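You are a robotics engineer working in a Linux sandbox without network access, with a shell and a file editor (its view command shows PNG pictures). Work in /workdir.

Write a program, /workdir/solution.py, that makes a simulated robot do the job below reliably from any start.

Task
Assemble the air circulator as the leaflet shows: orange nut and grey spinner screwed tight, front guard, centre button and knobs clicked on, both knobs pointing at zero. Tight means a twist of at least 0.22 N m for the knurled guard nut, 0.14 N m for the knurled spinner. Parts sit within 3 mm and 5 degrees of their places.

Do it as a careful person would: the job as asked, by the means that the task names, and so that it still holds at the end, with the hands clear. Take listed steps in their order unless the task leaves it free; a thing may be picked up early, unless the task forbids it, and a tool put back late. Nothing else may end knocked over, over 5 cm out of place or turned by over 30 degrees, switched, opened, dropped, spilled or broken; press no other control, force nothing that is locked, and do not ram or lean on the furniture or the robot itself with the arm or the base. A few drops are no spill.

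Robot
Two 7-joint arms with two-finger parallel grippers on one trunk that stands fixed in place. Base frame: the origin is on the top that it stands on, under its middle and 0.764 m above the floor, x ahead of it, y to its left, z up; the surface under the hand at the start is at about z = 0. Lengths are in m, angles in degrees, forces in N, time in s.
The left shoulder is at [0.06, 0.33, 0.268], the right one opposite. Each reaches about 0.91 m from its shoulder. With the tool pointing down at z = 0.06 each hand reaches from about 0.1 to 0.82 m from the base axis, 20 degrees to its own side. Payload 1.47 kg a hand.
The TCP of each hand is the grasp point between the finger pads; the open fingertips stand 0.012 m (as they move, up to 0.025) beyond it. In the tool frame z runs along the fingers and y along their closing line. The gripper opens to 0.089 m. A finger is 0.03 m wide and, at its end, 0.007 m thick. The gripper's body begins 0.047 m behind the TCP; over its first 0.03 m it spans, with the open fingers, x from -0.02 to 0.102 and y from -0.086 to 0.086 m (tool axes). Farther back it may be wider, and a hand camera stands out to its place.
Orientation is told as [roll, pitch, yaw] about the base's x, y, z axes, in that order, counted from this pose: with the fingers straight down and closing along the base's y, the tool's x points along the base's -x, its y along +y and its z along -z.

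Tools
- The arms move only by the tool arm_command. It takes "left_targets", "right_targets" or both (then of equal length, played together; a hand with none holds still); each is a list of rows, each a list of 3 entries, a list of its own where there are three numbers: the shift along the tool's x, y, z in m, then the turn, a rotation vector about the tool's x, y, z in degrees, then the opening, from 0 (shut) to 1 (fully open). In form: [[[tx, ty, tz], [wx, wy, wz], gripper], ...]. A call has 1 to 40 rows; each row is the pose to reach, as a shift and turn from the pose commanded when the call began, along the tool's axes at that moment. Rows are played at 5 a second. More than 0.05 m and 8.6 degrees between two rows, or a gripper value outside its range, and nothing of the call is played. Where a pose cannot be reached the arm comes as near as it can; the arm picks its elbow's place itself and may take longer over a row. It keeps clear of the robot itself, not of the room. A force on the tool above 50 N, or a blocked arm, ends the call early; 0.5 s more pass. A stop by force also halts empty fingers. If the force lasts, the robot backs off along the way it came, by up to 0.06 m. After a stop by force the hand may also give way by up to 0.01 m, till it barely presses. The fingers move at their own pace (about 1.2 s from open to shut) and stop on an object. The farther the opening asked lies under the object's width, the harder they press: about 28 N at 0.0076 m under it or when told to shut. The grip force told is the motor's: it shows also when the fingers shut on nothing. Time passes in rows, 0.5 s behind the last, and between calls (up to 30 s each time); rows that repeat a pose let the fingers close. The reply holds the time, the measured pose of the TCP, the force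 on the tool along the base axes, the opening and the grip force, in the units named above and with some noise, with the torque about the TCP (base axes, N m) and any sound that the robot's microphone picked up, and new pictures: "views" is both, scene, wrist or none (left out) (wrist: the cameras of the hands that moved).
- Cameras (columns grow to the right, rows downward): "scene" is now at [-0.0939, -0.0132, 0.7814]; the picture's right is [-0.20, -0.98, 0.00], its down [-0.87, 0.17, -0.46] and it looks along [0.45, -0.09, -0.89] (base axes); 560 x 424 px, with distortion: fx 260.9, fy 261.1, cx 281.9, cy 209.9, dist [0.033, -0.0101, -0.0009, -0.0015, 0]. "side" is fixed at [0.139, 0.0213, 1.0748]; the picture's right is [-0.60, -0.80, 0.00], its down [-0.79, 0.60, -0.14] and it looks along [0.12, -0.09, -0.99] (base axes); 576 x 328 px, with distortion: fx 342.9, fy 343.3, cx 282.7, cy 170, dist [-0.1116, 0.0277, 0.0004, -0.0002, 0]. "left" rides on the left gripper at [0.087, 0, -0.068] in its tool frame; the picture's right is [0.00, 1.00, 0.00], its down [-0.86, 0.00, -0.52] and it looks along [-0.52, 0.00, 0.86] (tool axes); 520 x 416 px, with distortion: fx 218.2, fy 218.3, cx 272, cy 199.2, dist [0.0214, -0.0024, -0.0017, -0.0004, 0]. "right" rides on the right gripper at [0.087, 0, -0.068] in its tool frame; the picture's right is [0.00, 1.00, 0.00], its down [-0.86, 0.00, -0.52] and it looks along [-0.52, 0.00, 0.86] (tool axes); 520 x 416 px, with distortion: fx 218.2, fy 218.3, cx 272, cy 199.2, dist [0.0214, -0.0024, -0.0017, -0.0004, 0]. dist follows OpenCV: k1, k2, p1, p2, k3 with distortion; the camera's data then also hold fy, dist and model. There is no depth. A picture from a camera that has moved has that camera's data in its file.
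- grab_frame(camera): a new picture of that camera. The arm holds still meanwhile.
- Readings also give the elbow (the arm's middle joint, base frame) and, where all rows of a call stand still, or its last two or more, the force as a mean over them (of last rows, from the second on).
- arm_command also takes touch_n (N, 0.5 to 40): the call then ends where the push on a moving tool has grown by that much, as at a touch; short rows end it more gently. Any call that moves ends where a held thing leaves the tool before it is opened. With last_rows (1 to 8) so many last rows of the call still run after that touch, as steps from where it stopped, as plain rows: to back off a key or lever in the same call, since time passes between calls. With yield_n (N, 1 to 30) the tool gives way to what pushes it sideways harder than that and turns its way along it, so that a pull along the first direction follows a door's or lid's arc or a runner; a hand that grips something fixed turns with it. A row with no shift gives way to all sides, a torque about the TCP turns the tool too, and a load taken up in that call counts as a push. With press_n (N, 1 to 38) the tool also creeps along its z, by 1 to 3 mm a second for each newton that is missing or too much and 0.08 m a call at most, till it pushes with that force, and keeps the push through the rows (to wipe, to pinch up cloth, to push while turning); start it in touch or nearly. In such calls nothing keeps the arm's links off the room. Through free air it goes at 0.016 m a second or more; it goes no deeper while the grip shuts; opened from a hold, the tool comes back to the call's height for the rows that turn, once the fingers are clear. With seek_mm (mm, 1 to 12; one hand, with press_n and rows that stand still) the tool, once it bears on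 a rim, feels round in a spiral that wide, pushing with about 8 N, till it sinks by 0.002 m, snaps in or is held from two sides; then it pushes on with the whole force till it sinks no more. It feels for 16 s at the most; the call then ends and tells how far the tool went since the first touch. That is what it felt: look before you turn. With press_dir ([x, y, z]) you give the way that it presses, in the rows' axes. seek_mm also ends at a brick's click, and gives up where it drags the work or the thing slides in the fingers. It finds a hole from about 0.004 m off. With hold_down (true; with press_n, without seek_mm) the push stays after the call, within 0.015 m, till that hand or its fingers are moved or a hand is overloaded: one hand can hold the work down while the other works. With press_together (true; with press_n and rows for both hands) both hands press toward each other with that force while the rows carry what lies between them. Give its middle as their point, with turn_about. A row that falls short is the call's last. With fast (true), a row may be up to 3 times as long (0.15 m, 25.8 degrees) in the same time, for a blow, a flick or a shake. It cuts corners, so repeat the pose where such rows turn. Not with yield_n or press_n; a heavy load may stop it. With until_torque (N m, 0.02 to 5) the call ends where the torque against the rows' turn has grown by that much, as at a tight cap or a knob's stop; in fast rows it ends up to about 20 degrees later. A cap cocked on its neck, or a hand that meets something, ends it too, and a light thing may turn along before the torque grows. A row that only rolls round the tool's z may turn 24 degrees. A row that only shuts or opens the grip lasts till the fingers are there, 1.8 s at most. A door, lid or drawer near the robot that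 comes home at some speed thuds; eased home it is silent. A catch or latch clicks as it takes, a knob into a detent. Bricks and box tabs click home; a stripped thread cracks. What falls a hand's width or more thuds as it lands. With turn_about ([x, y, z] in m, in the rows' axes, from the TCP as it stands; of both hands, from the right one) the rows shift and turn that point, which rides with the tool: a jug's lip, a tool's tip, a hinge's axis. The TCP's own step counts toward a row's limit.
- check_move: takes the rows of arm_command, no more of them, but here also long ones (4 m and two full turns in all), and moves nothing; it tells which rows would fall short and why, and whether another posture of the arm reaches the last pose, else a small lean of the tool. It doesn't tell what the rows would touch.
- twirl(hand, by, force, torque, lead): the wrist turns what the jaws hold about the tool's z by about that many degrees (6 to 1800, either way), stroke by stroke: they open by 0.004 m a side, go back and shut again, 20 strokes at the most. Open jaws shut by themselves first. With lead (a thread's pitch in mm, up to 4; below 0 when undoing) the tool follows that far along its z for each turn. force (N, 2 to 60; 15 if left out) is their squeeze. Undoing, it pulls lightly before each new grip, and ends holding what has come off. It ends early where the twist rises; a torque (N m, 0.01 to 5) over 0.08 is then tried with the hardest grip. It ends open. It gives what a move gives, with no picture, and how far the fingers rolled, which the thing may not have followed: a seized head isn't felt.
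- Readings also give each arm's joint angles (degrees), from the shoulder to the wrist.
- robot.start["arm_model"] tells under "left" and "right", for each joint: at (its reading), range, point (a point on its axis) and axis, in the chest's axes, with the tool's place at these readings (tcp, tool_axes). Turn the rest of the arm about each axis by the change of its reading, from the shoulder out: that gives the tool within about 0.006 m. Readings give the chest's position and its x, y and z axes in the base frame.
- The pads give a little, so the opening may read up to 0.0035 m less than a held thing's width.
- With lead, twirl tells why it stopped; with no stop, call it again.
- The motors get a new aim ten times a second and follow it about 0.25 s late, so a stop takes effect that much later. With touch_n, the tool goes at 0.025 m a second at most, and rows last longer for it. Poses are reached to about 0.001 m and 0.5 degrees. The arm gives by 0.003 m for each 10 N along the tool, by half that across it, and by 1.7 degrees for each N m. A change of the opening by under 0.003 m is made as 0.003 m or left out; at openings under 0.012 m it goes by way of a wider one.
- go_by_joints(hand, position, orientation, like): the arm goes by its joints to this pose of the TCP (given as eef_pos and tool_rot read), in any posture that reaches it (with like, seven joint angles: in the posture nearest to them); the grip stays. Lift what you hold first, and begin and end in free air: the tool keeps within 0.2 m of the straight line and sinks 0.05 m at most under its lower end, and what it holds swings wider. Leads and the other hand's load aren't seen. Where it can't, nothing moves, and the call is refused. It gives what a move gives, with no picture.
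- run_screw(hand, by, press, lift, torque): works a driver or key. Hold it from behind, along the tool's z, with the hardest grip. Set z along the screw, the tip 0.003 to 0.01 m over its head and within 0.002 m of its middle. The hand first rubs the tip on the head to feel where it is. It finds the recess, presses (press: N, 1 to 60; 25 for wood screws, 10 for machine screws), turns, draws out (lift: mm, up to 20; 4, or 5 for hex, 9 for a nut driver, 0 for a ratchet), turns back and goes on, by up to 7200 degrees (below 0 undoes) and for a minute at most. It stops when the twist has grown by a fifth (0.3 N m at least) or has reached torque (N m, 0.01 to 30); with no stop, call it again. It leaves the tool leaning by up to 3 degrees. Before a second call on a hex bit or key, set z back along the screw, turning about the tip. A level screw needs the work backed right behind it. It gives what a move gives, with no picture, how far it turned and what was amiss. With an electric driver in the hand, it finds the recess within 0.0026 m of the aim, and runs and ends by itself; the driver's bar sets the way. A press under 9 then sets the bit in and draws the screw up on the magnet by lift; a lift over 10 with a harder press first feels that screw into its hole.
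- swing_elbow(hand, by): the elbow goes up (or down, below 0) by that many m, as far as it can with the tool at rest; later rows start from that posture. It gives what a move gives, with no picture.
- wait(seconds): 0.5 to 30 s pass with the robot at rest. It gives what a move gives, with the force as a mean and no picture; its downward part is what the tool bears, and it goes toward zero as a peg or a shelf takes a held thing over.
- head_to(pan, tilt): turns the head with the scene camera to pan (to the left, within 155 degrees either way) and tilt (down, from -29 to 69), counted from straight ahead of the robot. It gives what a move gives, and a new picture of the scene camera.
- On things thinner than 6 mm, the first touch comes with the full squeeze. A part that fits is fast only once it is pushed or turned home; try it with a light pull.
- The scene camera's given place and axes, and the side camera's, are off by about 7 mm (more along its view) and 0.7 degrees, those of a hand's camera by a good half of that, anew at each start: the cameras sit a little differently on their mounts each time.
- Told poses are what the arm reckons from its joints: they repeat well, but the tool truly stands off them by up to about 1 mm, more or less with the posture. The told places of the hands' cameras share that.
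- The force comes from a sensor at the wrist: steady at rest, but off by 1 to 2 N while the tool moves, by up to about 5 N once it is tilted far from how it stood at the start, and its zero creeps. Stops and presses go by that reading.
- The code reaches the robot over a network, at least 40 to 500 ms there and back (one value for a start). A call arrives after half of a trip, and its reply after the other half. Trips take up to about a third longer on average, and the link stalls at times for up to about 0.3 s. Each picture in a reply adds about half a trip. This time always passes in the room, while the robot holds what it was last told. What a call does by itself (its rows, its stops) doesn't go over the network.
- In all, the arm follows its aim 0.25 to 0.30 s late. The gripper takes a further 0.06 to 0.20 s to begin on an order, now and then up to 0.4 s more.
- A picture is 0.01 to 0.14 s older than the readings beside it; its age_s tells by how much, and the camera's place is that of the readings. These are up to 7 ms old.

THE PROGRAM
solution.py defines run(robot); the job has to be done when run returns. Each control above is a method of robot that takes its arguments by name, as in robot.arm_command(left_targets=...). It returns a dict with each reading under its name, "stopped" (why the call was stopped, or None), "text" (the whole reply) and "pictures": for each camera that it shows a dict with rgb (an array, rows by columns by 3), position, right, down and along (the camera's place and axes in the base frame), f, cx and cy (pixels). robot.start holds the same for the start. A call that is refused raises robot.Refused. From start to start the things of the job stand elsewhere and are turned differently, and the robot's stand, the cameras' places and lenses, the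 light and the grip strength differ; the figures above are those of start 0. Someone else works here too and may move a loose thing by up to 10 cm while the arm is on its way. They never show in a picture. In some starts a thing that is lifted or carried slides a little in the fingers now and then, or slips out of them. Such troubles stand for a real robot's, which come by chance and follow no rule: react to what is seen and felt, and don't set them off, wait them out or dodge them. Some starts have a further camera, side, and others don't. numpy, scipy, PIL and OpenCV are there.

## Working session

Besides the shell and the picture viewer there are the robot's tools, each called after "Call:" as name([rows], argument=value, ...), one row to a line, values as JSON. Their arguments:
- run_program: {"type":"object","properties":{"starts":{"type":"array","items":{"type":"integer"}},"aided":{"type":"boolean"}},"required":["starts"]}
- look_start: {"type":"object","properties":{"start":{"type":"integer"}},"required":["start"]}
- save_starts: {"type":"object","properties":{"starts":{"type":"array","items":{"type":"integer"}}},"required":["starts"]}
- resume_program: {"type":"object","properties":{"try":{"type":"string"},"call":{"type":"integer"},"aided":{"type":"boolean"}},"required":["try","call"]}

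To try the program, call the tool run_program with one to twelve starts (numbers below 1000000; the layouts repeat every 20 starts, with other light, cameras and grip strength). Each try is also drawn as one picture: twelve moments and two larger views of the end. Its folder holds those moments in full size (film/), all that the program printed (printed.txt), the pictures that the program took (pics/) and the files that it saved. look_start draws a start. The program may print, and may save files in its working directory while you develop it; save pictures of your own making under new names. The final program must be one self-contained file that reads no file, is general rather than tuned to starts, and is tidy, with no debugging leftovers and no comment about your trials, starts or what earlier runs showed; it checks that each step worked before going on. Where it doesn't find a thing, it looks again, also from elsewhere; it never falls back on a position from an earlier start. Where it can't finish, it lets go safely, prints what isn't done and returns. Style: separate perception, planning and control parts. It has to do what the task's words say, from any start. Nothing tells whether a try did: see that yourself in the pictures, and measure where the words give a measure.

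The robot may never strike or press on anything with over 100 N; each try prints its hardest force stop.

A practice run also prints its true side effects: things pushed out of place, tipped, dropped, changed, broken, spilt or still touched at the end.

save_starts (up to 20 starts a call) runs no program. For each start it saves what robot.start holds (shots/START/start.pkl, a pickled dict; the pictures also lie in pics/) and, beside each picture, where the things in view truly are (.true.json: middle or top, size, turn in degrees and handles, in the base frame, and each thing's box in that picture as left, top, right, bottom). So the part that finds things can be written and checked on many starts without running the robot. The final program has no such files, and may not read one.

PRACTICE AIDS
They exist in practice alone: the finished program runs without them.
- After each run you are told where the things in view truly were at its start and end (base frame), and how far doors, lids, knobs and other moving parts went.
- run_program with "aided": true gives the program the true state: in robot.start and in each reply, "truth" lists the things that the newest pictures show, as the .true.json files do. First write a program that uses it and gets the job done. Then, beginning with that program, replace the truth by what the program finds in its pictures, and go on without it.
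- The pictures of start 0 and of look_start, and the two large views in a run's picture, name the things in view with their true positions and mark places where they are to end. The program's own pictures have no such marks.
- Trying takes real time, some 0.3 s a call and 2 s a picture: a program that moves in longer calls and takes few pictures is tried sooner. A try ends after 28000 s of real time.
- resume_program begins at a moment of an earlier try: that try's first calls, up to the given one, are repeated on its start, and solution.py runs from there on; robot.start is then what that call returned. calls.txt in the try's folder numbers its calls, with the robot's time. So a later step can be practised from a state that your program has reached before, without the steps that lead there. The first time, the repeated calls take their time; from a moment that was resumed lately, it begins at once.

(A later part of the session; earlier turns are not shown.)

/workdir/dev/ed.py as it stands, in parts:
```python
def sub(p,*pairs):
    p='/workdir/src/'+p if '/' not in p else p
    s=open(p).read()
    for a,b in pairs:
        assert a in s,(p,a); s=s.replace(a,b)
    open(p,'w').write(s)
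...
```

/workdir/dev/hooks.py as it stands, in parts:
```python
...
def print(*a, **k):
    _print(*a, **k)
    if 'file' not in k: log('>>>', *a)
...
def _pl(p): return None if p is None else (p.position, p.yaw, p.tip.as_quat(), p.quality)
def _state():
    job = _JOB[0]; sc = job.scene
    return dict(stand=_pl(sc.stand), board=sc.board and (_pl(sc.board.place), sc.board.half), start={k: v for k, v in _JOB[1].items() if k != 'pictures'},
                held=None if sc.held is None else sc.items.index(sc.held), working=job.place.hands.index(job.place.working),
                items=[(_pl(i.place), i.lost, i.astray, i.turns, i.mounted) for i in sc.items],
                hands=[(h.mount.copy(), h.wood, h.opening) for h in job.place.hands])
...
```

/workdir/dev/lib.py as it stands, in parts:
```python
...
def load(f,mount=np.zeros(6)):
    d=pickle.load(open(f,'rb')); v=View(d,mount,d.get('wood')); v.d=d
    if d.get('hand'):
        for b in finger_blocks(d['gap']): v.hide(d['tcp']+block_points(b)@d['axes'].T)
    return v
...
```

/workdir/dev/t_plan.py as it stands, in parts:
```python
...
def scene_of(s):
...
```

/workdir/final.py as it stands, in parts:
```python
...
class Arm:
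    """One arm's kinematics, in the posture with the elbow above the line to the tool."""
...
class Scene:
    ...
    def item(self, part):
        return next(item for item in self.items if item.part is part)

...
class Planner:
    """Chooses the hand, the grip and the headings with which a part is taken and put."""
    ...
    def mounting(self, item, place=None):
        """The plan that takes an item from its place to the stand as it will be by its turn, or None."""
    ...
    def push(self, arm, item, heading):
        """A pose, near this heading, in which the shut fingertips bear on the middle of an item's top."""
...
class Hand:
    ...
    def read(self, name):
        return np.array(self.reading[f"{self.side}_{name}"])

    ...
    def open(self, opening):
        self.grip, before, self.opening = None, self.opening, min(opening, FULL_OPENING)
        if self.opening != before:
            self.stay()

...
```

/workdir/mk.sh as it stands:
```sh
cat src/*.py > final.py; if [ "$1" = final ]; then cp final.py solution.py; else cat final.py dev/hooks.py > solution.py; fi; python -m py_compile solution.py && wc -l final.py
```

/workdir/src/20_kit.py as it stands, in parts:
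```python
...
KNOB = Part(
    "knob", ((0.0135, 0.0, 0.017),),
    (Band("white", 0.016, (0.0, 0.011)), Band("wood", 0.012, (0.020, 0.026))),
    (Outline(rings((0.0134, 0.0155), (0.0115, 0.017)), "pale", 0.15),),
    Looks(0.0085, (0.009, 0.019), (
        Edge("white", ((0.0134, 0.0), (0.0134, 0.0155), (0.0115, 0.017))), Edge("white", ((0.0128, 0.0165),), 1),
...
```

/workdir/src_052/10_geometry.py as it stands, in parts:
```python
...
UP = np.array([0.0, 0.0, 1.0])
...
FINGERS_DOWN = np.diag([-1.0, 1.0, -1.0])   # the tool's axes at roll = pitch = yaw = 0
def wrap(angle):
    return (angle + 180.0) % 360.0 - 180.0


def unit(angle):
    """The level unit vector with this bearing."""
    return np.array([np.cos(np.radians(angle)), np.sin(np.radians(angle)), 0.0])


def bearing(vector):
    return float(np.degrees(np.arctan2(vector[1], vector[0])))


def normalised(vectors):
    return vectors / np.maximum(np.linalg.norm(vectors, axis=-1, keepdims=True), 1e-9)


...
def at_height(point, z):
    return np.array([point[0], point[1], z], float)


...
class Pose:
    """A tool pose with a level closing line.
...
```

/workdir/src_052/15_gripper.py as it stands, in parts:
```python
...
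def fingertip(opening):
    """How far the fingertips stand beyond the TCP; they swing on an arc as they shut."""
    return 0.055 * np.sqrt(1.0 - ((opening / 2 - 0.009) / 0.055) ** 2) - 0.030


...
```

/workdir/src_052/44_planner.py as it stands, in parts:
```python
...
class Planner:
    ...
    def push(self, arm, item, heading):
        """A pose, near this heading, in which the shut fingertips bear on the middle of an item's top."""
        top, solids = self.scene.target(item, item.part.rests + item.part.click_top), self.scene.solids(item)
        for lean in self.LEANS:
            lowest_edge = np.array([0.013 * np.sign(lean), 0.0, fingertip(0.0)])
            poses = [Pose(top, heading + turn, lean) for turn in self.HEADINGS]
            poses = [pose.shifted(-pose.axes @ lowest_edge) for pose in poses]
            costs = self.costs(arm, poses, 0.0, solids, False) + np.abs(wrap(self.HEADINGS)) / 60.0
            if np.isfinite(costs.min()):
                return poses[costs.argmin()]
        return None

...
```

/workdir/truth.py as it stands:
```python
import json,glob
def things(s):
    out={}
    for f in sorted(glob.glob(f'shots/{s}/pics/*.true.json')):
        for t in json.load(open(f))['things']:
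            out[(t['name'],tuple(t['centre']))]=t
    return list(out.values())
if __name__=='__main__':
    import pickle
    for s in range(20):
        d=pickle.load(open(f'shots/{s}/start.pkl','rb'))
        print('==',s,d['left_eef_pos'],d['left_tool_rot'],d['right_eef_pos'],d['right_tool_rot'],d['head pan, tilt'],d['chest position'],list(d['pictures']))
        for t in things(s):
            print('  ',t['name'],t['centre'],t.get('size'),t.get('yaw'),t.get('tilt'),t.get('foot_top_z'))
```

```bash
cd /workdir; cat > solution.py <<'E'
import numpy as np
from scipy.spatial.transform import Rotation
def run(robot):
    s='right'; z=[0,0,0]; D=np.diag([-1.,1,-1]); st={'r':robot.start}
    def axes(): return Rotation.from_euler('xyz',st['r'][s+'_tool_rot'],degrees=True).as_matrix()@D
    def show(tag):
        r=st['r']; t=robot.grab_frame(camera=s).get('truth') or []
        print(tag,r[s+'_eef_pos'],r[s+'_tool_rot'],r[s+'_contact_force'],r[s+'_moment'],[l for l in r['text'].split('\n') if 'heard' in l],[(k['name'][4:9],k['centre'],k['yaw'],k['tilt']) for k in t if 'knob' in k['name'] and k['centre'][1]<-0.1 or 'motor' in k['name']])
    show('start')
    for f in (17.,24.,1.):
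        st['r']=robot.arm_command(right_targets=[[z,z,0]]*8,press_n=f,yield_n=1.0,press_dir=list(-axes()[2])); show(f)
E
```

```text
(no output)
```

Call:
resume_program(try="052_start208", call=176, aided=true)

```text
start 208: the program ran to its end; ended at 225 s after 7 calls; force stops 0; side effects: sf knob1 is still touched; picture: runs/057_start208/film.png
truly, at the start (base frame, m): fan motor stand middle [0.289, -0.077, 0.082], turned -84.0 degrees; rear fan guard middle [0.41, 0.195, 0.032], turned -90.0 degrees; fan rotor middle [0.254, 0.082, 0.022], turned -90.0 degrees; knurled guard nut middle [0.355, -0.205, 0.015], turned -90.0 degrees; knurled spinner middle [0.26, -0.205, 0.019], turned -90.0 degrees; front fan guard middle [0.41, -0.35, 0.038], turned -90.0 degrees; centre button middle [0.255, -0.28, 0.017], turned -90.0 degrees; fan control knob middle [0.255, 0.21, 0.018], turned -90.0 degrees; fan control knob middle [0.255, -0.37, 0.018], turned -90.0 degrees; right tool box catch middle [0.338, -0.727, 0.132], turned to 0.0 degrees (shut 0.0, open 100.0); spray bottle trigger middle [0.667, -0.616, 0.225], turned to -0.0 degrees (shut 0.0, open 20.0); rubber mallet middle [0.36, -0.55, 0.029], turned 6.0 degrees; air circulator kit board middle [0.345, -0.08, 0.005], turned -90.0 degrees; air circulator leaflet middle [0.635, 0.0, 0.133], turned -90.0 degrees; left tool box catch middle [0.562, -0.727, 0.132], turned to 0.0 degrees (shut 0.0, open 100.0); tool box lid middle [0.45, -0.837, 0.166], turned to -0.0 degrees (shut 0.0, open 105.0)
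truly, at the end (base frame, m): fan motor stand middle [0.288, -0.077, 0.082], turned -84.0 degrees; rear fan guard middle [0.41, 0.195, 0.032], turned -90.0 degrees; fan rotor middle [0.254, 0.082, 0.022], turned -90.0 degrees; knurled guard nut middle [0.355, -0.205, 0.015], turned -90.0 degrees; knurled spinner middle [0.26, -0.205, 0.019], turned -90.0 degrees; front fan guard middle [0.41, -0.35, 0.038], turned -90.0 degrees; centre button middle [0.255, -0.28, 0.017], turned -90.0 degrees; fan control knob middle [0.217, -0.054, 0.046], turned -83.0 degrees; fan control knob middle [0.223, -0.115, 0.046], turned -75.0 degrees; air circulator kit board middle [0.345, -0.08, 0.005], turned -90.0 degrees; air circulator leaflet middle [0.635, 0.0, 0.133], turned -90.0 degrees; tape measure middle [0.62, -0.275, 0.033], turned -60.0 degrees
truly, parts that move: right tool box catch turns from 0 (shut) to 100 (open) degrees: 0 at the start, 0 to 0 on the way, 0 at the end; spray bottle trigger turns from 0 (shut) to 20 (open) degrees: -0 at the start, -0 to -0 on the way, -0 at the end; left tool box catch turns from 0 (shut) to 100 (open) degrees: 0 at the start, 0 to 0 on the way, 0 at the end; tool box lid turns from 0 (shut) to 105 (open) degrees: -0 at the start, -0 to -0 on the way, -0 at the end
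start [0.2242, -0.1156, 0.08] [-0.4, -0.1, 156.0] [0.0, -1.6, 7.0] [0.07, -0.01, -0.01] [] [('motor', [0.288, -0.077, 0.082], -84.0, 0), ('contr', [0.224, -0.115, 0.047], -79.0, 1)]
17.0 [0.2245, -0.1149, 0.0798] [-0.9, 0.0, 155.9] [0.5, -0.2, 16.6] [0.07, 0.05, -0.01] [] [('motor', [0.288, -0.077, 0.082], -84.0, 0), ('contr', [0.224, -0.115, 0.047], -75.0, 0)]
24.0 [0.2247, -0.115, 0.0788] [-0.6, 0.1, 156.0] [-0.4, -2.2, 26.0] [0.05, 0.1, -0.01] ['heard: snap'] [('motor', [0.288, -0.077, 0.082], -84.0, 0), ('contr', [0.223, -0.115, 0.046], -75.0, 0)]
1.0 [0.2215, -0.1182, 0.0788] [0.3, -0.1, 156.0] [0.2, 0.0, 0.5] [0.03, 0.01, 0.0] [] [('motor', [0.288, -0.077, 0.082], -84.0, 0), ('contr', [0.223, -0.115, 0.046], -75.0, 0)]
```

```bash
cd /workdir; cat src/10_geometry.py src/15_gripper.py > /tmp/head.py; cat > dev/x_push3.py <<'E'

def run(robot):
    s='right'; z=[0.,0.,0.]; st={'r':robot.start,'g':0.0}; rng=np.random.default_rng(3)
    def axes(): return Rotation.from_euler('xyz',st['r'][s+'_tool_rot'],degrees=True).as_matrix()@FINGERS_DOWN
    def pos(): return np.array(st['r'][s+'_eef_pos'])
    def cmd(rows,**k):
        st['r']=robot.arm_command(right_targets=[[list(a),list(b),st['g']/0.089] for a,b in rows],**k); return st['r']
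    def go(p,A,step=0.02):
        d=axes().T@(p-pos()); w=Rotation.from_matrix(axes().T@A).as_rotvec(degrees=True)
        n=int(np.ceil(max(np.linalg.norm(d)/step,np.linalg.norm(w)/8,1))); return cmd([(d*(i+1)/n,w*(i+1)/n) for i in range(n)])
    def knob(r): return [k for k in r.get('truth') or [] if 'knob' in k['name'] and k['centre'][1]<-0.1][0]
    def truth():
        if st.get('fresh'): return knob(st['r'])
        return knob(robot.grab_frame(camera=s))
    k0=truth(); same=[]
    for name,lean,g in VARIANTS:
      for H in HEADS:
        for comp in COMP:
            out=[]; st['g']=g
            go(pos()+0.02*UP,axes()); cmd([(z,z)])
            for n in range(N):
                k=truth(); top=at_height(k['centre'],0.0557); top[:2]=(top[:2]+[0.2235,-0.115])/2
                A=Pose(top,H,lean).axes
                p=top-A@[0.013*np.sign(lean),0,fingertip(g)]+np.append(rng.normal(0,0.0008,2),rng.normal(0,0.0005))
                A=A@Rotation.from_rotvec(np.append(rng.normal(0,0.3,2),0),degrees=True).as_matrix()
                radial=unit(bearing(top-[0.06,-0.33,0])); way=normalised(-UP-comp*radial)
                go(p+0.010*UP,A)
                if n==0: go(p+0.010*UP,A)
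                t0=truth()
                go(p-0.003*UP-0.003*comp*radial,A,0.004); f0=st['r'][s+'_contact_force'][2]
                cmd([(z,z)]*8,press_n=14.0,press_dir=list(axes().T@(-UP)),yield_n=1.0); t1=truth()
                if not st.get('fresh') and len(same)<6:
                    try: same.append(knob(st['r'])['yaw']==t1['yaw'] and (t1['yaw']!=t0['yaw'] or None))
                    except IndexError: same.append(False)
                    if same.count(True)>=1 and False not in same: st['fresh']=True; print('fresh')
                out.append(int(wrap(t1['yaw']-t0['yaw'])))
                if 'snap' in st['r']['text']: print('SNAP',name,out); return
                cmd([(z,z)]*4,press_n=3.0,press_dir=list(axes().T@(-UP)),yield_n=1.0); go(pos()+0.010*UP,axes())
            print(name,H,comp,'rms %.1f'%np.sqrt(np.mean(np.square(out))),str(out).replace(' ',''),'f0 %.0f'%f0,'lat',np.round(st['r'][s+'_contact_force'][:2],1),truth()['tilt'])
E
(cat /tmp/head.py; echo "VARIANTS=[('flat',0,0.0),('lean',13,0.0),('w12',0,0.0125),('w19',0,0.019),('w23',0,0.023),('lean16',13,0.016)]; HEADS=(-37,-15,53); COMP=(0.0,); N=12"; cat dev/x_push3.py) > solution.py; python -m py_compile solution.py
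```

```text
(no output)
```

Call:
resume_program(try="052_start208", call=175, aided=true)

```text
start 208: the program ran to its end; ended at 1676 s after 1138 calls; force stops 0; side effects: none; picture: runs/058_start208/film.png
truly, at the start (base frame, m): fan motor stand middle [0.289, -0.077, 0.082], turned -84.0 degrees; rear fan guard middle [0.41, 0.195, 0.032], turned -90.0 degrees; fan rotor middle [0.254, 0.082, 0.022], turned -90.0 degrees; knurled guard nut middle [0.355, -0.205, 0.015], turned -90.0 degrees; knurled spinner middle [0.26, -0.205, 0.019], turned -90.0 degrees; front fan guard middle [0.41, -0.35, 0.038], turned -90.0 degrees; centre button middle [0.255, -0.28, 0.017], turned -90.0 degrees; fan control knob middle [0.255, 0.21, 0.018], turned -90.0 degrees; fan control knob middle [0.255, -0.37, 0.018], turned -90.0 degrees; right tool box catch middle [0.338, -0.727, 0.132], turned to 0.0 degrees (shut 0.0, open 100.0); spray bottle trigger middle [0.667, -0.616, 0.225], turned to -0.0 degrees (shut 0.0, open 20.0); rubber mallet middle [0.36, -0.55, 0.029], turned 6.0 degrees; air circulator kit board middle [0.345, -0.08, 0.005], turned -90.0 degrees; air circulator leaflet middle [0.635, 0.0, 0.133], turned -90.0 degrees; left tool box catch middle [0.562, -0.727, 0.132], turned to 0.0 degrees (shut 0.0, open 100.0); tool box lid middle [0.45, -0.837, 0.166], turned to -0.0 degrees (shut 0.0, open 105.0)
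truly, at the end (base frame, m): fan motor stand middle [0.288, -0.07, 0.082], turned -71.0 degrees; rear fan guard middle [0.411, 0.196, 0.032], turned -90.0 degrees; fan rotor middle [0.256, 0.083, 0.022], turned -90.0 degrees; knurled guard nut middle [0.356, -0.204, 0.015], turned -90.0 degrees; knurled spinner middle [0.261, -0.204, 0.019], turned -90.0 degrees; front fan guard middle [0.411, -0.349, 0.038], turned -90.0 degrees; centre button middle [0.256, -0.279, 0.017], turned -90.0 degrees; fan control knob middle [0.213, -0.063, 0.046], turned -70.0 degrees; fan control knob middle [0.233, -0.122, 0.047], turned -98.0 degrees; air circulator kit board middle [0.346, -0.079, 0.005], turned -90.0 degrees; air circulator leaflet middle [0.635, 0.0, 0.133], turned -90.0 degrees; tape measure middle [0.62, -0.275, 0.033], turned -60.0 degrees
truly, parts that move: right tool box catch turns from 0 (shut) to 100 (open) degrees: 0 at the start, 0 to 0 on the way, 0 at the end; spray bottle trigger turns from 0 (shut) to 20 (open) degrees: -0 at the start, -0 to -0 on the way, -0 at the end; left tool box catch turns from 0 (shut) to 100 (open) degrees: 0 at the start, 0 to 0 on the way, 0 at the end; tool box lid turns from 0 (shut) to 105 (open) degrees: -0 at the start, -0 to -0 on the way, -0 at the end
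fresh
flat -37 0.0 rms 0.3 [1,0,0,0,0,0,0,0,0,0,0,0] f0 11 lat [ 0.2 -0.1] 0
flat -15 0.0 rms 0.6 [2,0,0,0,0,0,0,0,0,-1,0,0] f0 6 lat [ 0.1 -0.2] 0
flat 53 0.0 rms 0.8 [0,0,-2,0,0,1,1,0,1,0,0,-1] f0 5 lat [ 0.7 -0.2] 0
lean -37 0.0 rms 0.3 [-1,0,0,0,0,0,0,0,0,0,0,0] f0 9 lat [ 0.6 -0.2] 0
lean -15 0.0 rms 0.4 [0,1,0,0,0,0,0,-1,0,0,0,0] f0 9 lat [-0.3 -0.1] 0
lean 53 0.0 rms 0.6 [0,0,0,1,0,0,-1,1,0,0,1,0] f0 10 lat [-0.7 -0.2] 0
w12 -37 0.0 rms 0.4 [0,0,0,0,0,1,0,0,-1,0,0,0] f0 8 lat [-0.6 -0.2] 0
w12 -15 0.0 rms 0.6 [0,1,0,0,-1,0,0,1,1,0,0,0] f0 7 lat [-0.3  0. ] 0
w12 53 0.0 rms 0.4 [0,0,0,-1,0,0,1,0,0,0,0,0] f0 5 lat [-0.6 -0.2] 0
w19 -37 0.0 rms 0.7 [1,2,-1,0,0,0,0,0,0,0,0,0] f0 6 lat [-0.5 -0.6] 0
w19 -15 0.0 rms 0.4 [0,1,0,0,0,0,-1,0,0,0,0,0] f0 5 lat [-0.4 -0.3] 0
w19 53 0.0 rms 0.4 [0,1,0,0,0,0,0,0,1,0,0,0] f0 8 lat [-0.5 -0.2] 0
w23 -37 0.0 rms 1.5 [0,-1,1,3,0,1,-3,0,2,1,0,1] f0 5 lat [-0.4 -0.8] 0
w23 -15 0.0 rms 0.8 [1,1,1,0,1,1,0,0,0,1,-1,0] f0 8 lat [ 0.1 -0.3] 0
w23 53 0.0 rms 1.8 [0,1,1,4,1,0,1,1,2,2,0,3] f0 5 lat [ 0.1 -0.7] 0
lean16 -37 0.0 rms 0.6 [-1,0,0,0,0,0,-1,0,-1,-1,0,-1] f0 11 lat [-0.4 -0.7] 0
lean16 -15 0.0 rms 0.7 [0,-1,-1,-1,0,0,-1,0,-1,-1,0,0] f0 8 lat [-0.3 -0.7] 0
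lean16 53 0.0 rms 0.6 [0,-1,-1,0,0,0,0,0,0,-1,0,-1] f0 11 lat [-0.3 -0.9] 0
```

```bash
cd /workdir; python - <<'E'
s=open('dev/x_push3.py').read()
s=s[:s.index("    k0=truth()")]+'''    k0=truth(); st['fresh']=True; A0=axes(); P0=pos(); print(k0['centre'],k0['yaw'],k0['tilt'],P0)
    def dn(): return list(axes().T@(-UP))
    o=[]
    for n in range(6):
        go(P0,A0); t0=truth(); go(np.array([0.2238,-0.1160,0.0775]),A0,0.004); t1=truth(); cmd([(z,z)]*8,press_n=14.0,press_dir=dn(),yield_n=1.0); t2=truth()
        o.append((t0['yaw'],t1['yaw'],t2['yaw'],t1['tilt'])); cmd([(z,z)]*4,press_n=3.0,press_dir=dn()); go(pos()+0.010*UP,axes())
    print(o)
    for name,lean,g in VARIANTS:
      for H in HEADS:
            out=[]; st['g']=g
            go(pos()+0.02*UP,axes()); cmd([(z,z)])
            for n in range(N):
                top=at_height(truth()['centre'],0.0557); A=Pose(top,H,lean).axes
                p=top-A@[0.013*np.sign(lean),0,fingertip(g)]+np.append(rng.normal(0,0.0008,2),0)
                A=A@Rotation.from_rotvec(np.append(rng.normal(0,0.3,2),0),degrees=True).as_matrix()
                go(p+0.010*UP,A)
                if n==0: go(p+0.010*UP,A)
                t0=truth(); go(p-0.0003*UP,A,0.004); cmd([(z,z)]*8,press_n=1.5,press_dir=dn()); st['r']=robot.wait(seconds=3.0); t1=truth()
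                cmd([(z,z)]*8,press_n=6.0,press_dir=dn()); st['r']=robot.wait(seconds=3.0); t2=truth()
                out.append([int(wrap(t1['yaw']-t0['yaw'])),int(wrap(t2['yaw']-t1['yaw']))])
                go(pos()+0.012*UP,axes())
            print(name,H,'rms',np.sqrt(np.mean(np.square(out),0)).round(1),str(out).replace(' ',''))
'''
open('dev/x_push4.py','w').write(s)
E
(cat /tmp/head.py; echo "VARIANTS=[('flat',0,0.0),('lean',13,0.0),('lean7',7,0.0),('w12',0,0.0125),('lean12',13,0.0125)]; HEADS=(-37,-15,53); N=9"; cat dev/x_push4.py) > solution.py; python -m py_compile solution.py
```

```text
(no output)
```

Call:
resume_program(try="052_start208", call=175, aided=true)

```text
start 208: the program ran to its end; ended at 2210 s after 1021 calls; force stops 0; side effects: none; picture: runs/059_start208/film.png
truly, at the start (base frame, m): fan motor stand middle [0.289, -0.077, 0.082], turned -84.0 degrees; rear fan guard middle [0.41, 0.195, 0.032], turned -90.0 degrees; fan rotor middle [0.254, 0.082, 0.022], turned -90.0 degrees; knurled guard nut middle [0.355, -0.205, 0.015], turned -90.0 degrees; knurled spinner middle [0.26, -0.205, 0.019], turned -90.0 degrees; front fan guard middle [0.41, -0.35, 0.038], turned -90.0 degrees; centre button middle [0.255, -0.28, 0.017], turned -90.0 degrees; fan control knob middle [0.255, 0.21, 0.018], turned -90.0 degrees; fan control knob middle [0.255, -0.37, 0.018], turned -90.0 degrees; right tool box catch middle [0.338, -0.727, 0.132], turned to 0.0 degrees (shut 0.0, open 100.0); spray bottle trigger middle [0.667, -0.616, 0.225], turned to -0.0 degrees (shut 0.0, open 20.0); rubber mallet middle [0.36, -0.55, 0.029], turned 6.0 degrees; air circulator kit board middle [0.345, -0.08, 0.005], turned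 -90.0 degrees; air circulator leaflet middle [0.635, 0.0, 0.133], turned -90.0 degrees; left tool box catch middle [0.562, -0.727, 0.132], turned to 0.0 degrees (shut 0.0, open 100.0); tool box lid middle [0.45, -0.837, 0.166], turned to -0.0 degrees (shut 0.0, open 105.0)
truly, at the end (base frame, m): fan motor stand middle [0.295, -0.061, 0.082], turned -77.0 degrees; rear fan guard middle [0.413, 0.197, 0.032], turned -90.0 degrees; fan rotor middle [0.257, 0.084, 0.022], turned -90.0 degrees; knurled guard nut middle [0.357, -0.202, 0.015], turned -90.0 degrees; knurled spinner middle [0.262, -0.202, 0.019], turned -90.0 degrees; front fan guard middle [0.412, -0.348, 0.038], turned -90.0 degrees; centre button middle [0.257, -0.277, 0.017], turned -90.0 degrees; fan control knob middle [0.221, -0.046, 0.046], turned -77.0 degrees; fan control knob middle [0.235, -0.107, 0.047], turned -43.0 degrees; air circulator kit board middle [0.347, -0.077, 0.005], turned -90.0 degrees; air circulator leaflet middle [0.635, 0.0, 0.133], turned -90.0 degrees; tape measure middle [0.62, -0.275, 0.033], turned -60.0 degrees; clear screwdriver middle [0.283, 0.704, 0.006], turned -87.0 degrees
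truly, parts that move: right tool box catch turns from 0 (shut) to 100 (open) degrees: 0 at the start, 0 to 0 on the way, 0 at the end; spray bottle trigger turns from 0 (shut) to 20 (open) degrees: -0 at the start, -0 to -0 on the way, -0 at the end; left tool box catch turns from 0 (shut) to 100 (open) degrees: 0 at the start, 0 to 0 on the way, 0 at the end; tool box lid turns from 0 (shut) to 105 (open) degrees: -0 at the start, -0 to -0 on the way, -0 at the end
[0.223, -0.116, 0.047] -84.0 0 [ 0.2232 -0.1163  0.0894]
[(-84.0, -84.0, -84.0, 0), (-81.0, -81.0, -81.0, 0), (-81.0, -80.0, -80.0, 0), (-81.0, -81.0, -81.0, 0), (-81.0, -82.0, -82.0, 0), (-79.0, -79.0, -79.0, 0)]
flat -37 rms [4.1 0. ] [[0,0],[2,0],[0,0],[12,0],[0,0],[-1,0],[-1,0],[0,0],[0,0]]
flat -15 rms [3.5 0.5] [[0,0],[0,0],[1,1],[2,0],[0,0],[-10,0],[0,0],[2,1],[0,0]]
flat 53 rms [3.3 0. ] [[0,0],[0,0],[0,0],[0,0],[0,0],[0,0],[0,0],[10,0],[0,0]]
lean -37 rms [0.3 0. ] [[0,0],[0,0],[0,0],[0,0],[0,0],[0,0],[1,0],[0,0],[0,0]]
lean -15 rms [0.3 0. ] [[0,0],[0,0],[0,0],[0,0],[0,0],[0,0],[0,0],[0,0],[1,0]]
lean 53 rms [0.6 0.7] [[0,0],[-1,0],[0,0],[1,0],[0,-2],[0,0],[0,0],[-1,0],[0,0]]
lean7 -37 rms [0.9 0. ] [[1,0],[0,0],[-1,0],[1,0],[0,0],[-2,0],[0,0],[0,0],[0,0]]
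lean7 -15 rms [1.1 0.3] [[0,0],[1,-1],[0,0],[0,0],[0,0],[3,0],[0,0],[0,0],[0,0]]
lean7 53 rms [0.5 0.5] [[0,0],[0,0],[0,-1],[-1,0],[0,0],[0,0],[0,0],[0,0],[1,-1]]
w12 -37 rms [1.2 0. ] [[1,0],[-1,0],[0,0],[0,0],[-2,0],[0,0],[2,0],[0,0],[2,0]]
w12 -15 rms [0.9 0.3] [[1,0],[-2,0],[0,0],[0,0],[1,0],[0,0],[0,-1],[1,0],[1,0]]
w12 53 rms [1.9 0.5] [[-1,0],[1,1],[0,0],[2,0],[-1,1],[0,0],[1,0],[-3,0],[-4,0]]
lean12 -37 rms [6.2 0. ] [[3,0],[-1,0],[18,0],[0,0],[0,0],[2,0],[0,0],[2,0],[0,0]]
lean12 -15 rms [4.7 0.3] [[1,0],[14,1],[-2,0],[0,0],[1,0],[0,0],[0,0],[1,0],[0,0]]
lean12 53 rms [0.5 0.6] [[0,-1],[1,0],[0,0],[1,0],[0,0],[0,0],[0,-1],[0,0],[0,-1]]
```

```bash
cd /workdir; python - <<'E'
exec(open('dev/ed.py').read())
sub('src/44_planner.py',('''        """A pose, near this heading, in which the shut fingertips bear on the middle of an item's top."""''',
'''        """A pose, near this heading, in which the shut fingertips bear on the middle of an item's top.

        A loose knob may creep round under flat fingertips, so it gets their edge.
        """'''),
('''        for lean in self.LEANS:
            lowest_edge''','''        for lean in sorted(self.LEANS, key=lambda lean: abs(abs(lean) - (15.0 if item.part is KNOB else 0.0))):
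            lowest_edge'''))
sub('dev/hooks.py',("items=[(_pl(i.place), i.lost, i.astray, i.turns, i.mounted) for i in sc.items],","items=[(_pl(i.place), i.lost, i.astray, i.turns, i.mounted) for i in sc.items], moves=[i.moves for i in sc.items],"))
E
sh mk.sh; cat dev/t_plan.py | head -40
```

```text
2143 final.py
exec(open('dev/lib.py').read())
from truth import things
def scene_of(s):
    T=things(s); sc=Scene(); g=lambda k:[t for t in T if k in t['name']]
    b=(g('kit board') or [dict(centre=np.array(g('motor')[0]['centre'])+[0.023,0,0],yaw=-90)])[0]; sc.board=Area(Place(at_height(b['centre'],BOARD_TOP),b['yaw']+90),np.array([0.17,0.38]))
    t=g('motor')[0]; sc.stand=Place(at_height(np.array(t['centre'])+0.038*unit(t['yaw']+90),BOARD_TOP),t['yaw']+90)
    kn=sorted(g('knob'),key=lambda t:-t['centre'][1])
    nominal={'knob':(-.09,-.29),'front guard':(.065,-.27),'centre button':(-.09,-.2),'spinner':(-.085,-.125),'guard nut':(.01,-.125)}
    for i,it in enumerate(sc.items):
        c=kn[i:i+1] if i<2 else g(KEY[it.part.name])
        it.place=Place(at_height(c[0]['centre'],BOARD_TOP),c[0]['yaw']+90) if c else Place(sc.board.place.to_base(np.r_[nominal[it.part.name],0]))
    return sc
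def fmt(p,it,goal):
    a=p.arm; return f"{it.part.name[:3]}:{a.side[0]}{p.grip.lean:+.0f}/{a.roll(p.grip.pose(it.place.position,p.pick_heading)):.0f},{a.roll(p.grip.pose(goal,p.put_heading)):.0f}/{p.cost:.1f}".replace('+0','')
if __name__=='__main__':
  for s in map(int,sys.argv[1:]) if len(sys.argv)>1 else range(20):
    st=pickle.load(open(f'shots/{s}/start.pkl','rb')); sc=scene_of(s); P=Planner([Arm(st,'left'),Arm(st,'right')],sc); out=[]; t0=time.time()
    def prepare(it):
        for k in range(2):
            p=P.mounting(it)
            if p is not None and p.cost<2.5: return p
            r=P.relocation(it)
            if r is None: out.append('NO-RELOC'); return p
            if p is not None and r[0]>p.cost-0.7: return p
            out.append('['+fmt(r[1],it,r[2])+str(np.round(sc.board.place.to_local(r[2])[:2]*1e3).astype(int))+']')
            it.place=Place(r[2],it.place.yaw+r[1].put_heading-r[1].pick_heading)
        return P.mounting(it)
    for it in sc.items:
        if it.part is REAR_GUARD:
            for later in sc.items[3:]: prepare(later)
        p=prepare(it); out.append('NONE '+it.part.name if p is None else fmt(p,it,sc.target(it,0))); it.mounted=True
    print(s,'%.0fs'%(time.time()-t0),' '.join(out),flush=True)
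```

```bash
cd /workdir; cat > /tmp/p6.py <<'E'
__name__='x'
exec(open('dev/t_plan.py').read())
for s in range(20):
    st=pickle.load(open(f'shots/{s}/start.pkl','rb')); sc=scene_of(s); P=Planner([Arm(st,'left'),Arm(st,'right')],sc); o=[]
    for it in sc.items[:2]:
        p=P.mounting(it)
        if p is None: o.append('noplan'); continue
        q=P.push(p.arm,it,p.put_heading); o.append(None if q is None else (p.arm.side[0],int(q.lean),int(wrap(q.heading-p.put_heading)))); it.mounted=True
    print(s,o,end='; ')
E
python /tmp/p6.py
```

```text
0 [('l', 13, 0), ('r', 13, 0)]; 1 [('l', 13, 0), ('r', 13, 0)]; 2 ['noplan', ('r', 13, 0)]; 3 [('l', 13, 0), ('r', 13, 0)]; 4 [('l', 13, 0), ('r', 13, 0)]; 5 [('l', 13, 0), ('r', 13, 0)]; 6 [('l', 13, 0), ('r', 13, 0)]; 7 [('l', 13, 0), ('r', 13, 0)]; 8 [('l', 13, 0), ('r', 13, 0)]; 9 ['noplan', ('r', 13, 0)]; 10 [('r', 13, 0), ('r', 13, 0)]; 11 [('r', 13, 0), ('r', 13, 0)]; 12 ['noplan', ('r', 13, 0)]; 13 [('r', 13, 0), ('r', 13, 0)]; 14 [('l', 13, 0), 'noplan']; 15 [('l', 13, 0), ('r', 13, 0)]; 16 [('r', 13, 0), ('r', 19, 10)]; 17 [('l', 13, 0), ('r', 13, 0)]; 18 ['noplan', ('r', 13, 0)]; 19 [('l', 13, 0), ('r', 13, 0)]; 
```

Call:
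run_program(starts=[152,153,154,155,156,157,158,159,160,161,162,163], aided=true)

```text
start 152: the program ran to its end; ended at 2363 s after 1431 calls; force stops 0; side effects: none; picture: runs/060_start152/film.png
truly, at the start (base frame, m): fan motor stand middle [0.272, 0.07, 0.082], turned -90.0 degrees; rear fan guard middle [0.36, 0.345, 0.032], turned -90.0 degrees; fan rotor middle [0.204, 0.232, 0.022], turned -90.0 degrees; knurled guard nut middle [0.305, -0.055, 0.015], turned -90.0 degrees; knurled spinner middle [0.21, -0.055, 0.019], turned -90.0 degrees; front fan guard middle [0.36, -0.2, 0.038], turned -90.0 degrees; centre button middle [0.205, -0.13, 0.017], turned -90.0 degrees; fan control knob middle [0.205, 0.36, 0.018], turned -90.0 degrees; fan control knob middle [0.205, -0.22, 0.018], turned -90.0 degrees; air circulator leaflet middle [0.585, 0.15, 0.133], turned -90.0 degrees; air circulator kit board middle [0.295, 0.07, 0.005], turned -90.0 degrees; rubber mallet middle [0.31, -0.4, 0.029], turned 6.0 degrees; tape measure middle [0.57, -0.125, 0.033], turned -60.0 degrees; spray bottle trigger middle [0.617, -0.466, 0.225], turned to -0.0 degrees (shut 0.0, open 20.0)
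truly, at the end (base frame, m): fan motor stand middle [0.26, 0.084, 0.082], turned -92.0 degrees; rear fan guard middle [0.298, 0.083, 0.122], turned -140.0 degrees; fan rotor middle [0.324, 0.28, 0.022], turned 65.0 degrees; knurled guard nut middle [0.299, 0.083, 0.108], turned -84.0 degrees; knurled spinner middle [0.21, -0.055, 0.019], turned -90.0 degrees; front fan guard middle [0.374, -0.227, 0.038], turned -90.0 degrees; centre button middle [0.205, -0.13, 0.017], turned -90.0 degrees; fan control knob middle [0.193, 0.117, 0.046], turned -93.0 degrees; fan control knob middle [0.191, 0.055, 0.046], turned -93.0 degrees; right tool box catch middle [0.288, -0.577, 0.132], turned to 0.0 degrees (shut 0.0, open 100.0); tool box lid middle [0.4, -0.687, 0.166], turned to -0.0 degrees (shut 0.0, open 105.0); yellow t-shirt middle [0.027, -0.577, 0.011], its own corners (two of the hem, then the upper outer ends) [[0.136, -0.55, 0.013], [0.135, -0.625, 0.008], [0.056, -0.644, 0.009], [0.056, -0.514, 0.011]], the middle of its top edge [0.138, -0.573, 0.009], 29% lying open; white side panel middle [0.401, 0.807, 0.107], turned -77.0 degrees
truly, parts that move: spray bottle trigger turns from 0 (shut) to 20 (open) degrees: -0 at the start, -0 to -0 on the way, -0 at the end; right tool box catch turns from 0 (shut) to 100 (open) degrees: 0 at the start, 0 to 0 on the way, 0 at the end; left tool box catch turns from 0 (shut) to 100 (open) degrees: 0 at the start, 0 to 0 on the way, 0 at the end; tool box lid turns from 0 (shut) to 105 (open) degrees: -0 at the start, -0 to -0 on the way, -0 at the end
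Mishap: the knob was dropped on purpose.
Moving the rotor to get at the knob.
Mishap: the knob has moved.
Mishap: the guard nut was dropped on purpose.
Mishap: the rotor was dropped on purpose.
Mishap: the rotor does not go onto its place.
Mishap: the rotor does not go onto its place.
Mishap: the rotor does not go onto its place.
Mishap: the rotor does not go onto its place.
Mishap: the rotor does not go onto its place.
Mishap: the rotor does not go onto its place.
Not done: the rotor is not mounted; the spinner is not mounted; the front guard is not mounted; the centre button is not mounted.
cpu 141 real 4486 calls 1276 looks 154

start 153: the program ran to its end; ended at 3742 s after 900 calls; force stops 1, the hardest at 50 N; side effects: none; picture: runs/060_start153/film.png
truly, at the start (base frame, m): fan motor stand middle [0.362, -0.196, 0.082], turned -93.0 degrees; rear fan guard middle [0.408, 0.082, 0.032], turned -90.0 degrees; fan rotor middle [0.252, -0.031, 0.022], turned -90.0 degrees; knurled guard nut middle [0.343, -0.309, 0.015], turned 95.0 degrees; knurled spinner middle [0.256, -0.317, 0.019], turned -90.0 degrees; front fan guard middle [0.405, -0.463, 0.038], turned -90.0 degrees; centre button middle [0.25, -0.392, 0.017], turned -90.0 degrees; fan control knob middle [0.254, 0.098, 0.018], turned -90.0 degrees; fan control knob middle [0.25, -0.482, 0.018], turned -90.0 degrees; rubber mallet middle [0.36, -0.7, 0.029], turned 6.0 degrees; air circulator leaflet middle [0.63, -0.145, 0.133], turned -91.0 degrees; air circulator kit board middle [0.342, -0.193, 0.005], turned -90.0 degrees; right tool box catch middle [0.338, -0.877, 0.132], turned to 0.0 degrees (shut 0.0, open 100.0); spray bottle trigger middle [0.667,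 -0.766, 0.225], turned to -0.0 degrees (shut 0.0, open 20.0); tape measure middle [0.62, -0.425, 0.033], turned -60.0 degrees
truly, at the end (base frame, m): fan motor stand middle [0.364, -0.197, 0.082], turned -96.0 degrees; rear fan guard middle [0.403, -0.202, 0.122], turned -59.0 degrees; fan rotor middle [0.252, -0.032, 0.022], turned -90.0 degrees; knurled guard nut middle [0.402, -0.2, 0.108], turned 102.0 degrees; knurled spinner middle [0.311, -0.351, 0.019], turned -141.0 degrees; front fan guard middle [0.405, -0.464, 0.038], turned -90.0 degrees; centre button middle [0.25, -0.393, 0.017], turned -90.0 degrees; fan control knob middle [0.299, -0.159, 0.046], turned -96.0 degrees; fan control knob middle [0.293, -0.221, 0.046], turned -95.0 degrees; white side panel middle [0.414, 0.762, 0.116], turned -80.0 degrees
truly, parts that move: right tool box catch turns from 0 (shut) to 100 (open) degrees: 0 at the start, 0 to 0 on the way, 0 at the end; spray bottle trigger turns from 0 (shut) to 20 (open) degrees: -0 at the start, -0 to -0 on the way, -0 at the end
Mishap: the knob was dropped on purpose.
Mishap: no hand can bring the knob to the stand.
Mishap: the guard nut was dropped on purpose.
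Mishap: the guard nut has moved.
Mishap: the guard nut does not get tight.
Mishap: the guard nut does not get tight.
Mishap: the guard nut does not get tight.
Mishap: the right hand cannot get to where it is needed.
Mishap: the guard nut does not get tight.
Mishap: the guard nut does not get tight.
Mishap: the guard nut does not get tight.
Not done: the guard nut is not mounted; the rotor is not mounted; the spinner is not mounted; the front guard is not mounted; the centre button is not mounted.
cpu 187 real 6689 calls 753 looks 146

start 154: the program ran to its end; ended at 808 s after 531 calls; force stops 0; side effects: none; picture: runs/060_start154/film.png
truly, at the start (base frame, m): fan motor stand middle [0.271, -0.03, 0.082], turned -90.0 degrees; rear fan guard middle [0.36, 0.245, 0.032], turned -90.0 degrees; fan rotor middle [0.204, 0.132, 0.022], turned -90.0 degrees; knurled guard nut middle [0.32, -0.142, 0.015], turned -166.0 degrees; knurled spinner middle [0.21, -0.155, 0.019], turned -90.0 degrees; front fan guard middle [0.36, -0.3, 0.038], turned -90.0 degrees; centre button middle [0.205, -0.23, 0.017], turned -90.0 degrees; fan control knob middle [0.205, 0.26, 0.018], turned -90.0 degrees; fan control knob middle [0.205, -0.32, 0.018], turned -90.0 degrees; rubber mallet middle [0.31, -0.5, 0.029], turned 6.0 degrees; air circulator kit board middle [0.295, -0.03, 0.005], turned -90.0 degrees; tape measure middle [0.57, -0.225, 0.033], turned -60.0 degrees; air circulator leaflet middle [0.59, 0.053, 0.133], turned -91.0 degrees; right tool box catch middle [0.288, -0.677, 0.132], turned to 0.0 degrees (shut 0.0, open 100.0)
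truly, at the end (base frame, m): fan motor stand middle [0.271, -0.03, 0.082], turned -90.0 degrees; rear fan guard middle [0.326, -0.016, 0.131], turned -142.0 degrees; fan rotor middle [0.204, 0.132, 0.022], turned -90.0 degrees; knurled guard nut middle [0.271, -0.19, 0.015], turned -106.0 degrees; knurled spinner middle [0.418, -0.17, 0.019], turned -20.0 degrees; front fan guard middle [0.36, -0.3, 0.038], turned -90.0 degrees; centre button middle [0.205, -0.23, 0.017], turned -90.0 degrees; fan control knob middle [0.203, 0.001, 0.046], turned -90.0 degrees; fan control knob middle [0.203, -0.061, 0.046], turned -91.0 degrees; right tool box catch middle [0.288, -0.677, 0.132], turned to 0.0 degrees (shut 0.0, open 100.0); tool box lid middle [0.4, -0.787, 0.166], turned to -0.0 degrees (shut 0.0, open 105.0); yellow t-shirt middle [0.026, -0.677, 0.011], its own corners (two of the hem, then the upper outer ends) [[0.136, -0.65, 0.013], [0.135, -0.725, 0.008], [0.056, -0.744, 0.009], [0.055, -0.614, 0.011]], the middle of its top edge [0.138, -0.673, 0.009], 29% lying open; white side panel middle [0.402, 0.707, 0.107], turned -77.0 degrees
truly, parts that move: right tool box catch turns from 0 (shut) to 100 (open) degrees: 0 at the start, 0 to 0 on the way, 0 at the end; left tool box catch turns from 0 (shut) to 100 (open) degrees: 0 at the start, 0 to 0 on the way, 0 at the end; tool box lid turns from 0 (shut) to 105 (open) degrees: -0 at the start, -0 to -0 on the way, -0 at the end; spray bottle trigger turns from 0 (shut) to 20 (open) degrees: -0 at the start, -0 to -0 on the way, -0 at the end
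Mishap: the knob was dropped on purpose.
Mishap: the knob has moved.
Mishap: the knob has moved.
Mishap: the knob has moved.
Mishap: the rear guard was dropped on purpose.
Mishap: the rear guard is nowhere to be seen.
Not done: the rear guard is not mounted; the guard nut is not mounted; the rotor is not mounted; the spinner is not mounted; the front guard is not mounted; the centre button is not mounted.
cpu 200 real 1132 calls 438 looks 92

start 155: the program ran to its end; ended at 1633 s after 839 calls; force stops 0; side effects: none; picture: runs/060_start155/film.png
truly, at the start (base frame, m): fan motor stand middle [0.339, -0.132, 0.082], turned -95.0 degrees; rear fan guard middle [0.36, 0.145, 0.032], turned -90.0 degrees; fan rotor middle [0.204, 0.032, 0.022], turned -90.0 degrees; knurled guard nut middle [0.31, -0.269, 0.015], turned 83.0 degrees; knurled spinner middle [0.21, -0.255, 0.019], turned -90.0 degrees; front fan guard middle [0.36, -0.4, 0.038], turned -90.0 degrees; centre button middle [0.205, -0.33, 0.017], turned -90.0 degrees; fan control knob middle [0.205, 0.16, 0.018], turned -90.0 degrees; fan control knob middle [0.205, -0.42, 0.018], turned -90.0 degrees; air circulator leaflet middle [0.59, -0.045, 0.133], turned -90.0 degrees; air circulator kit board middle [0.295, -0.13, 0.005], turned -90.0 degrees; rubber mallet middle [0.31, -0.6, 0.029], turned 6.0 degrees; right tool box catch middle [0.288, -0.777, 0.132], turned to 0.0 degrees (shut 0.0, open 100.0); tape measure middle [0.57, -0.325, 0.033], turned -60.0 degrees; left tool box catch middle [0.512, -0.777, 0.132], turned to 0.0 degrees (shut 0.0, open 100.0)
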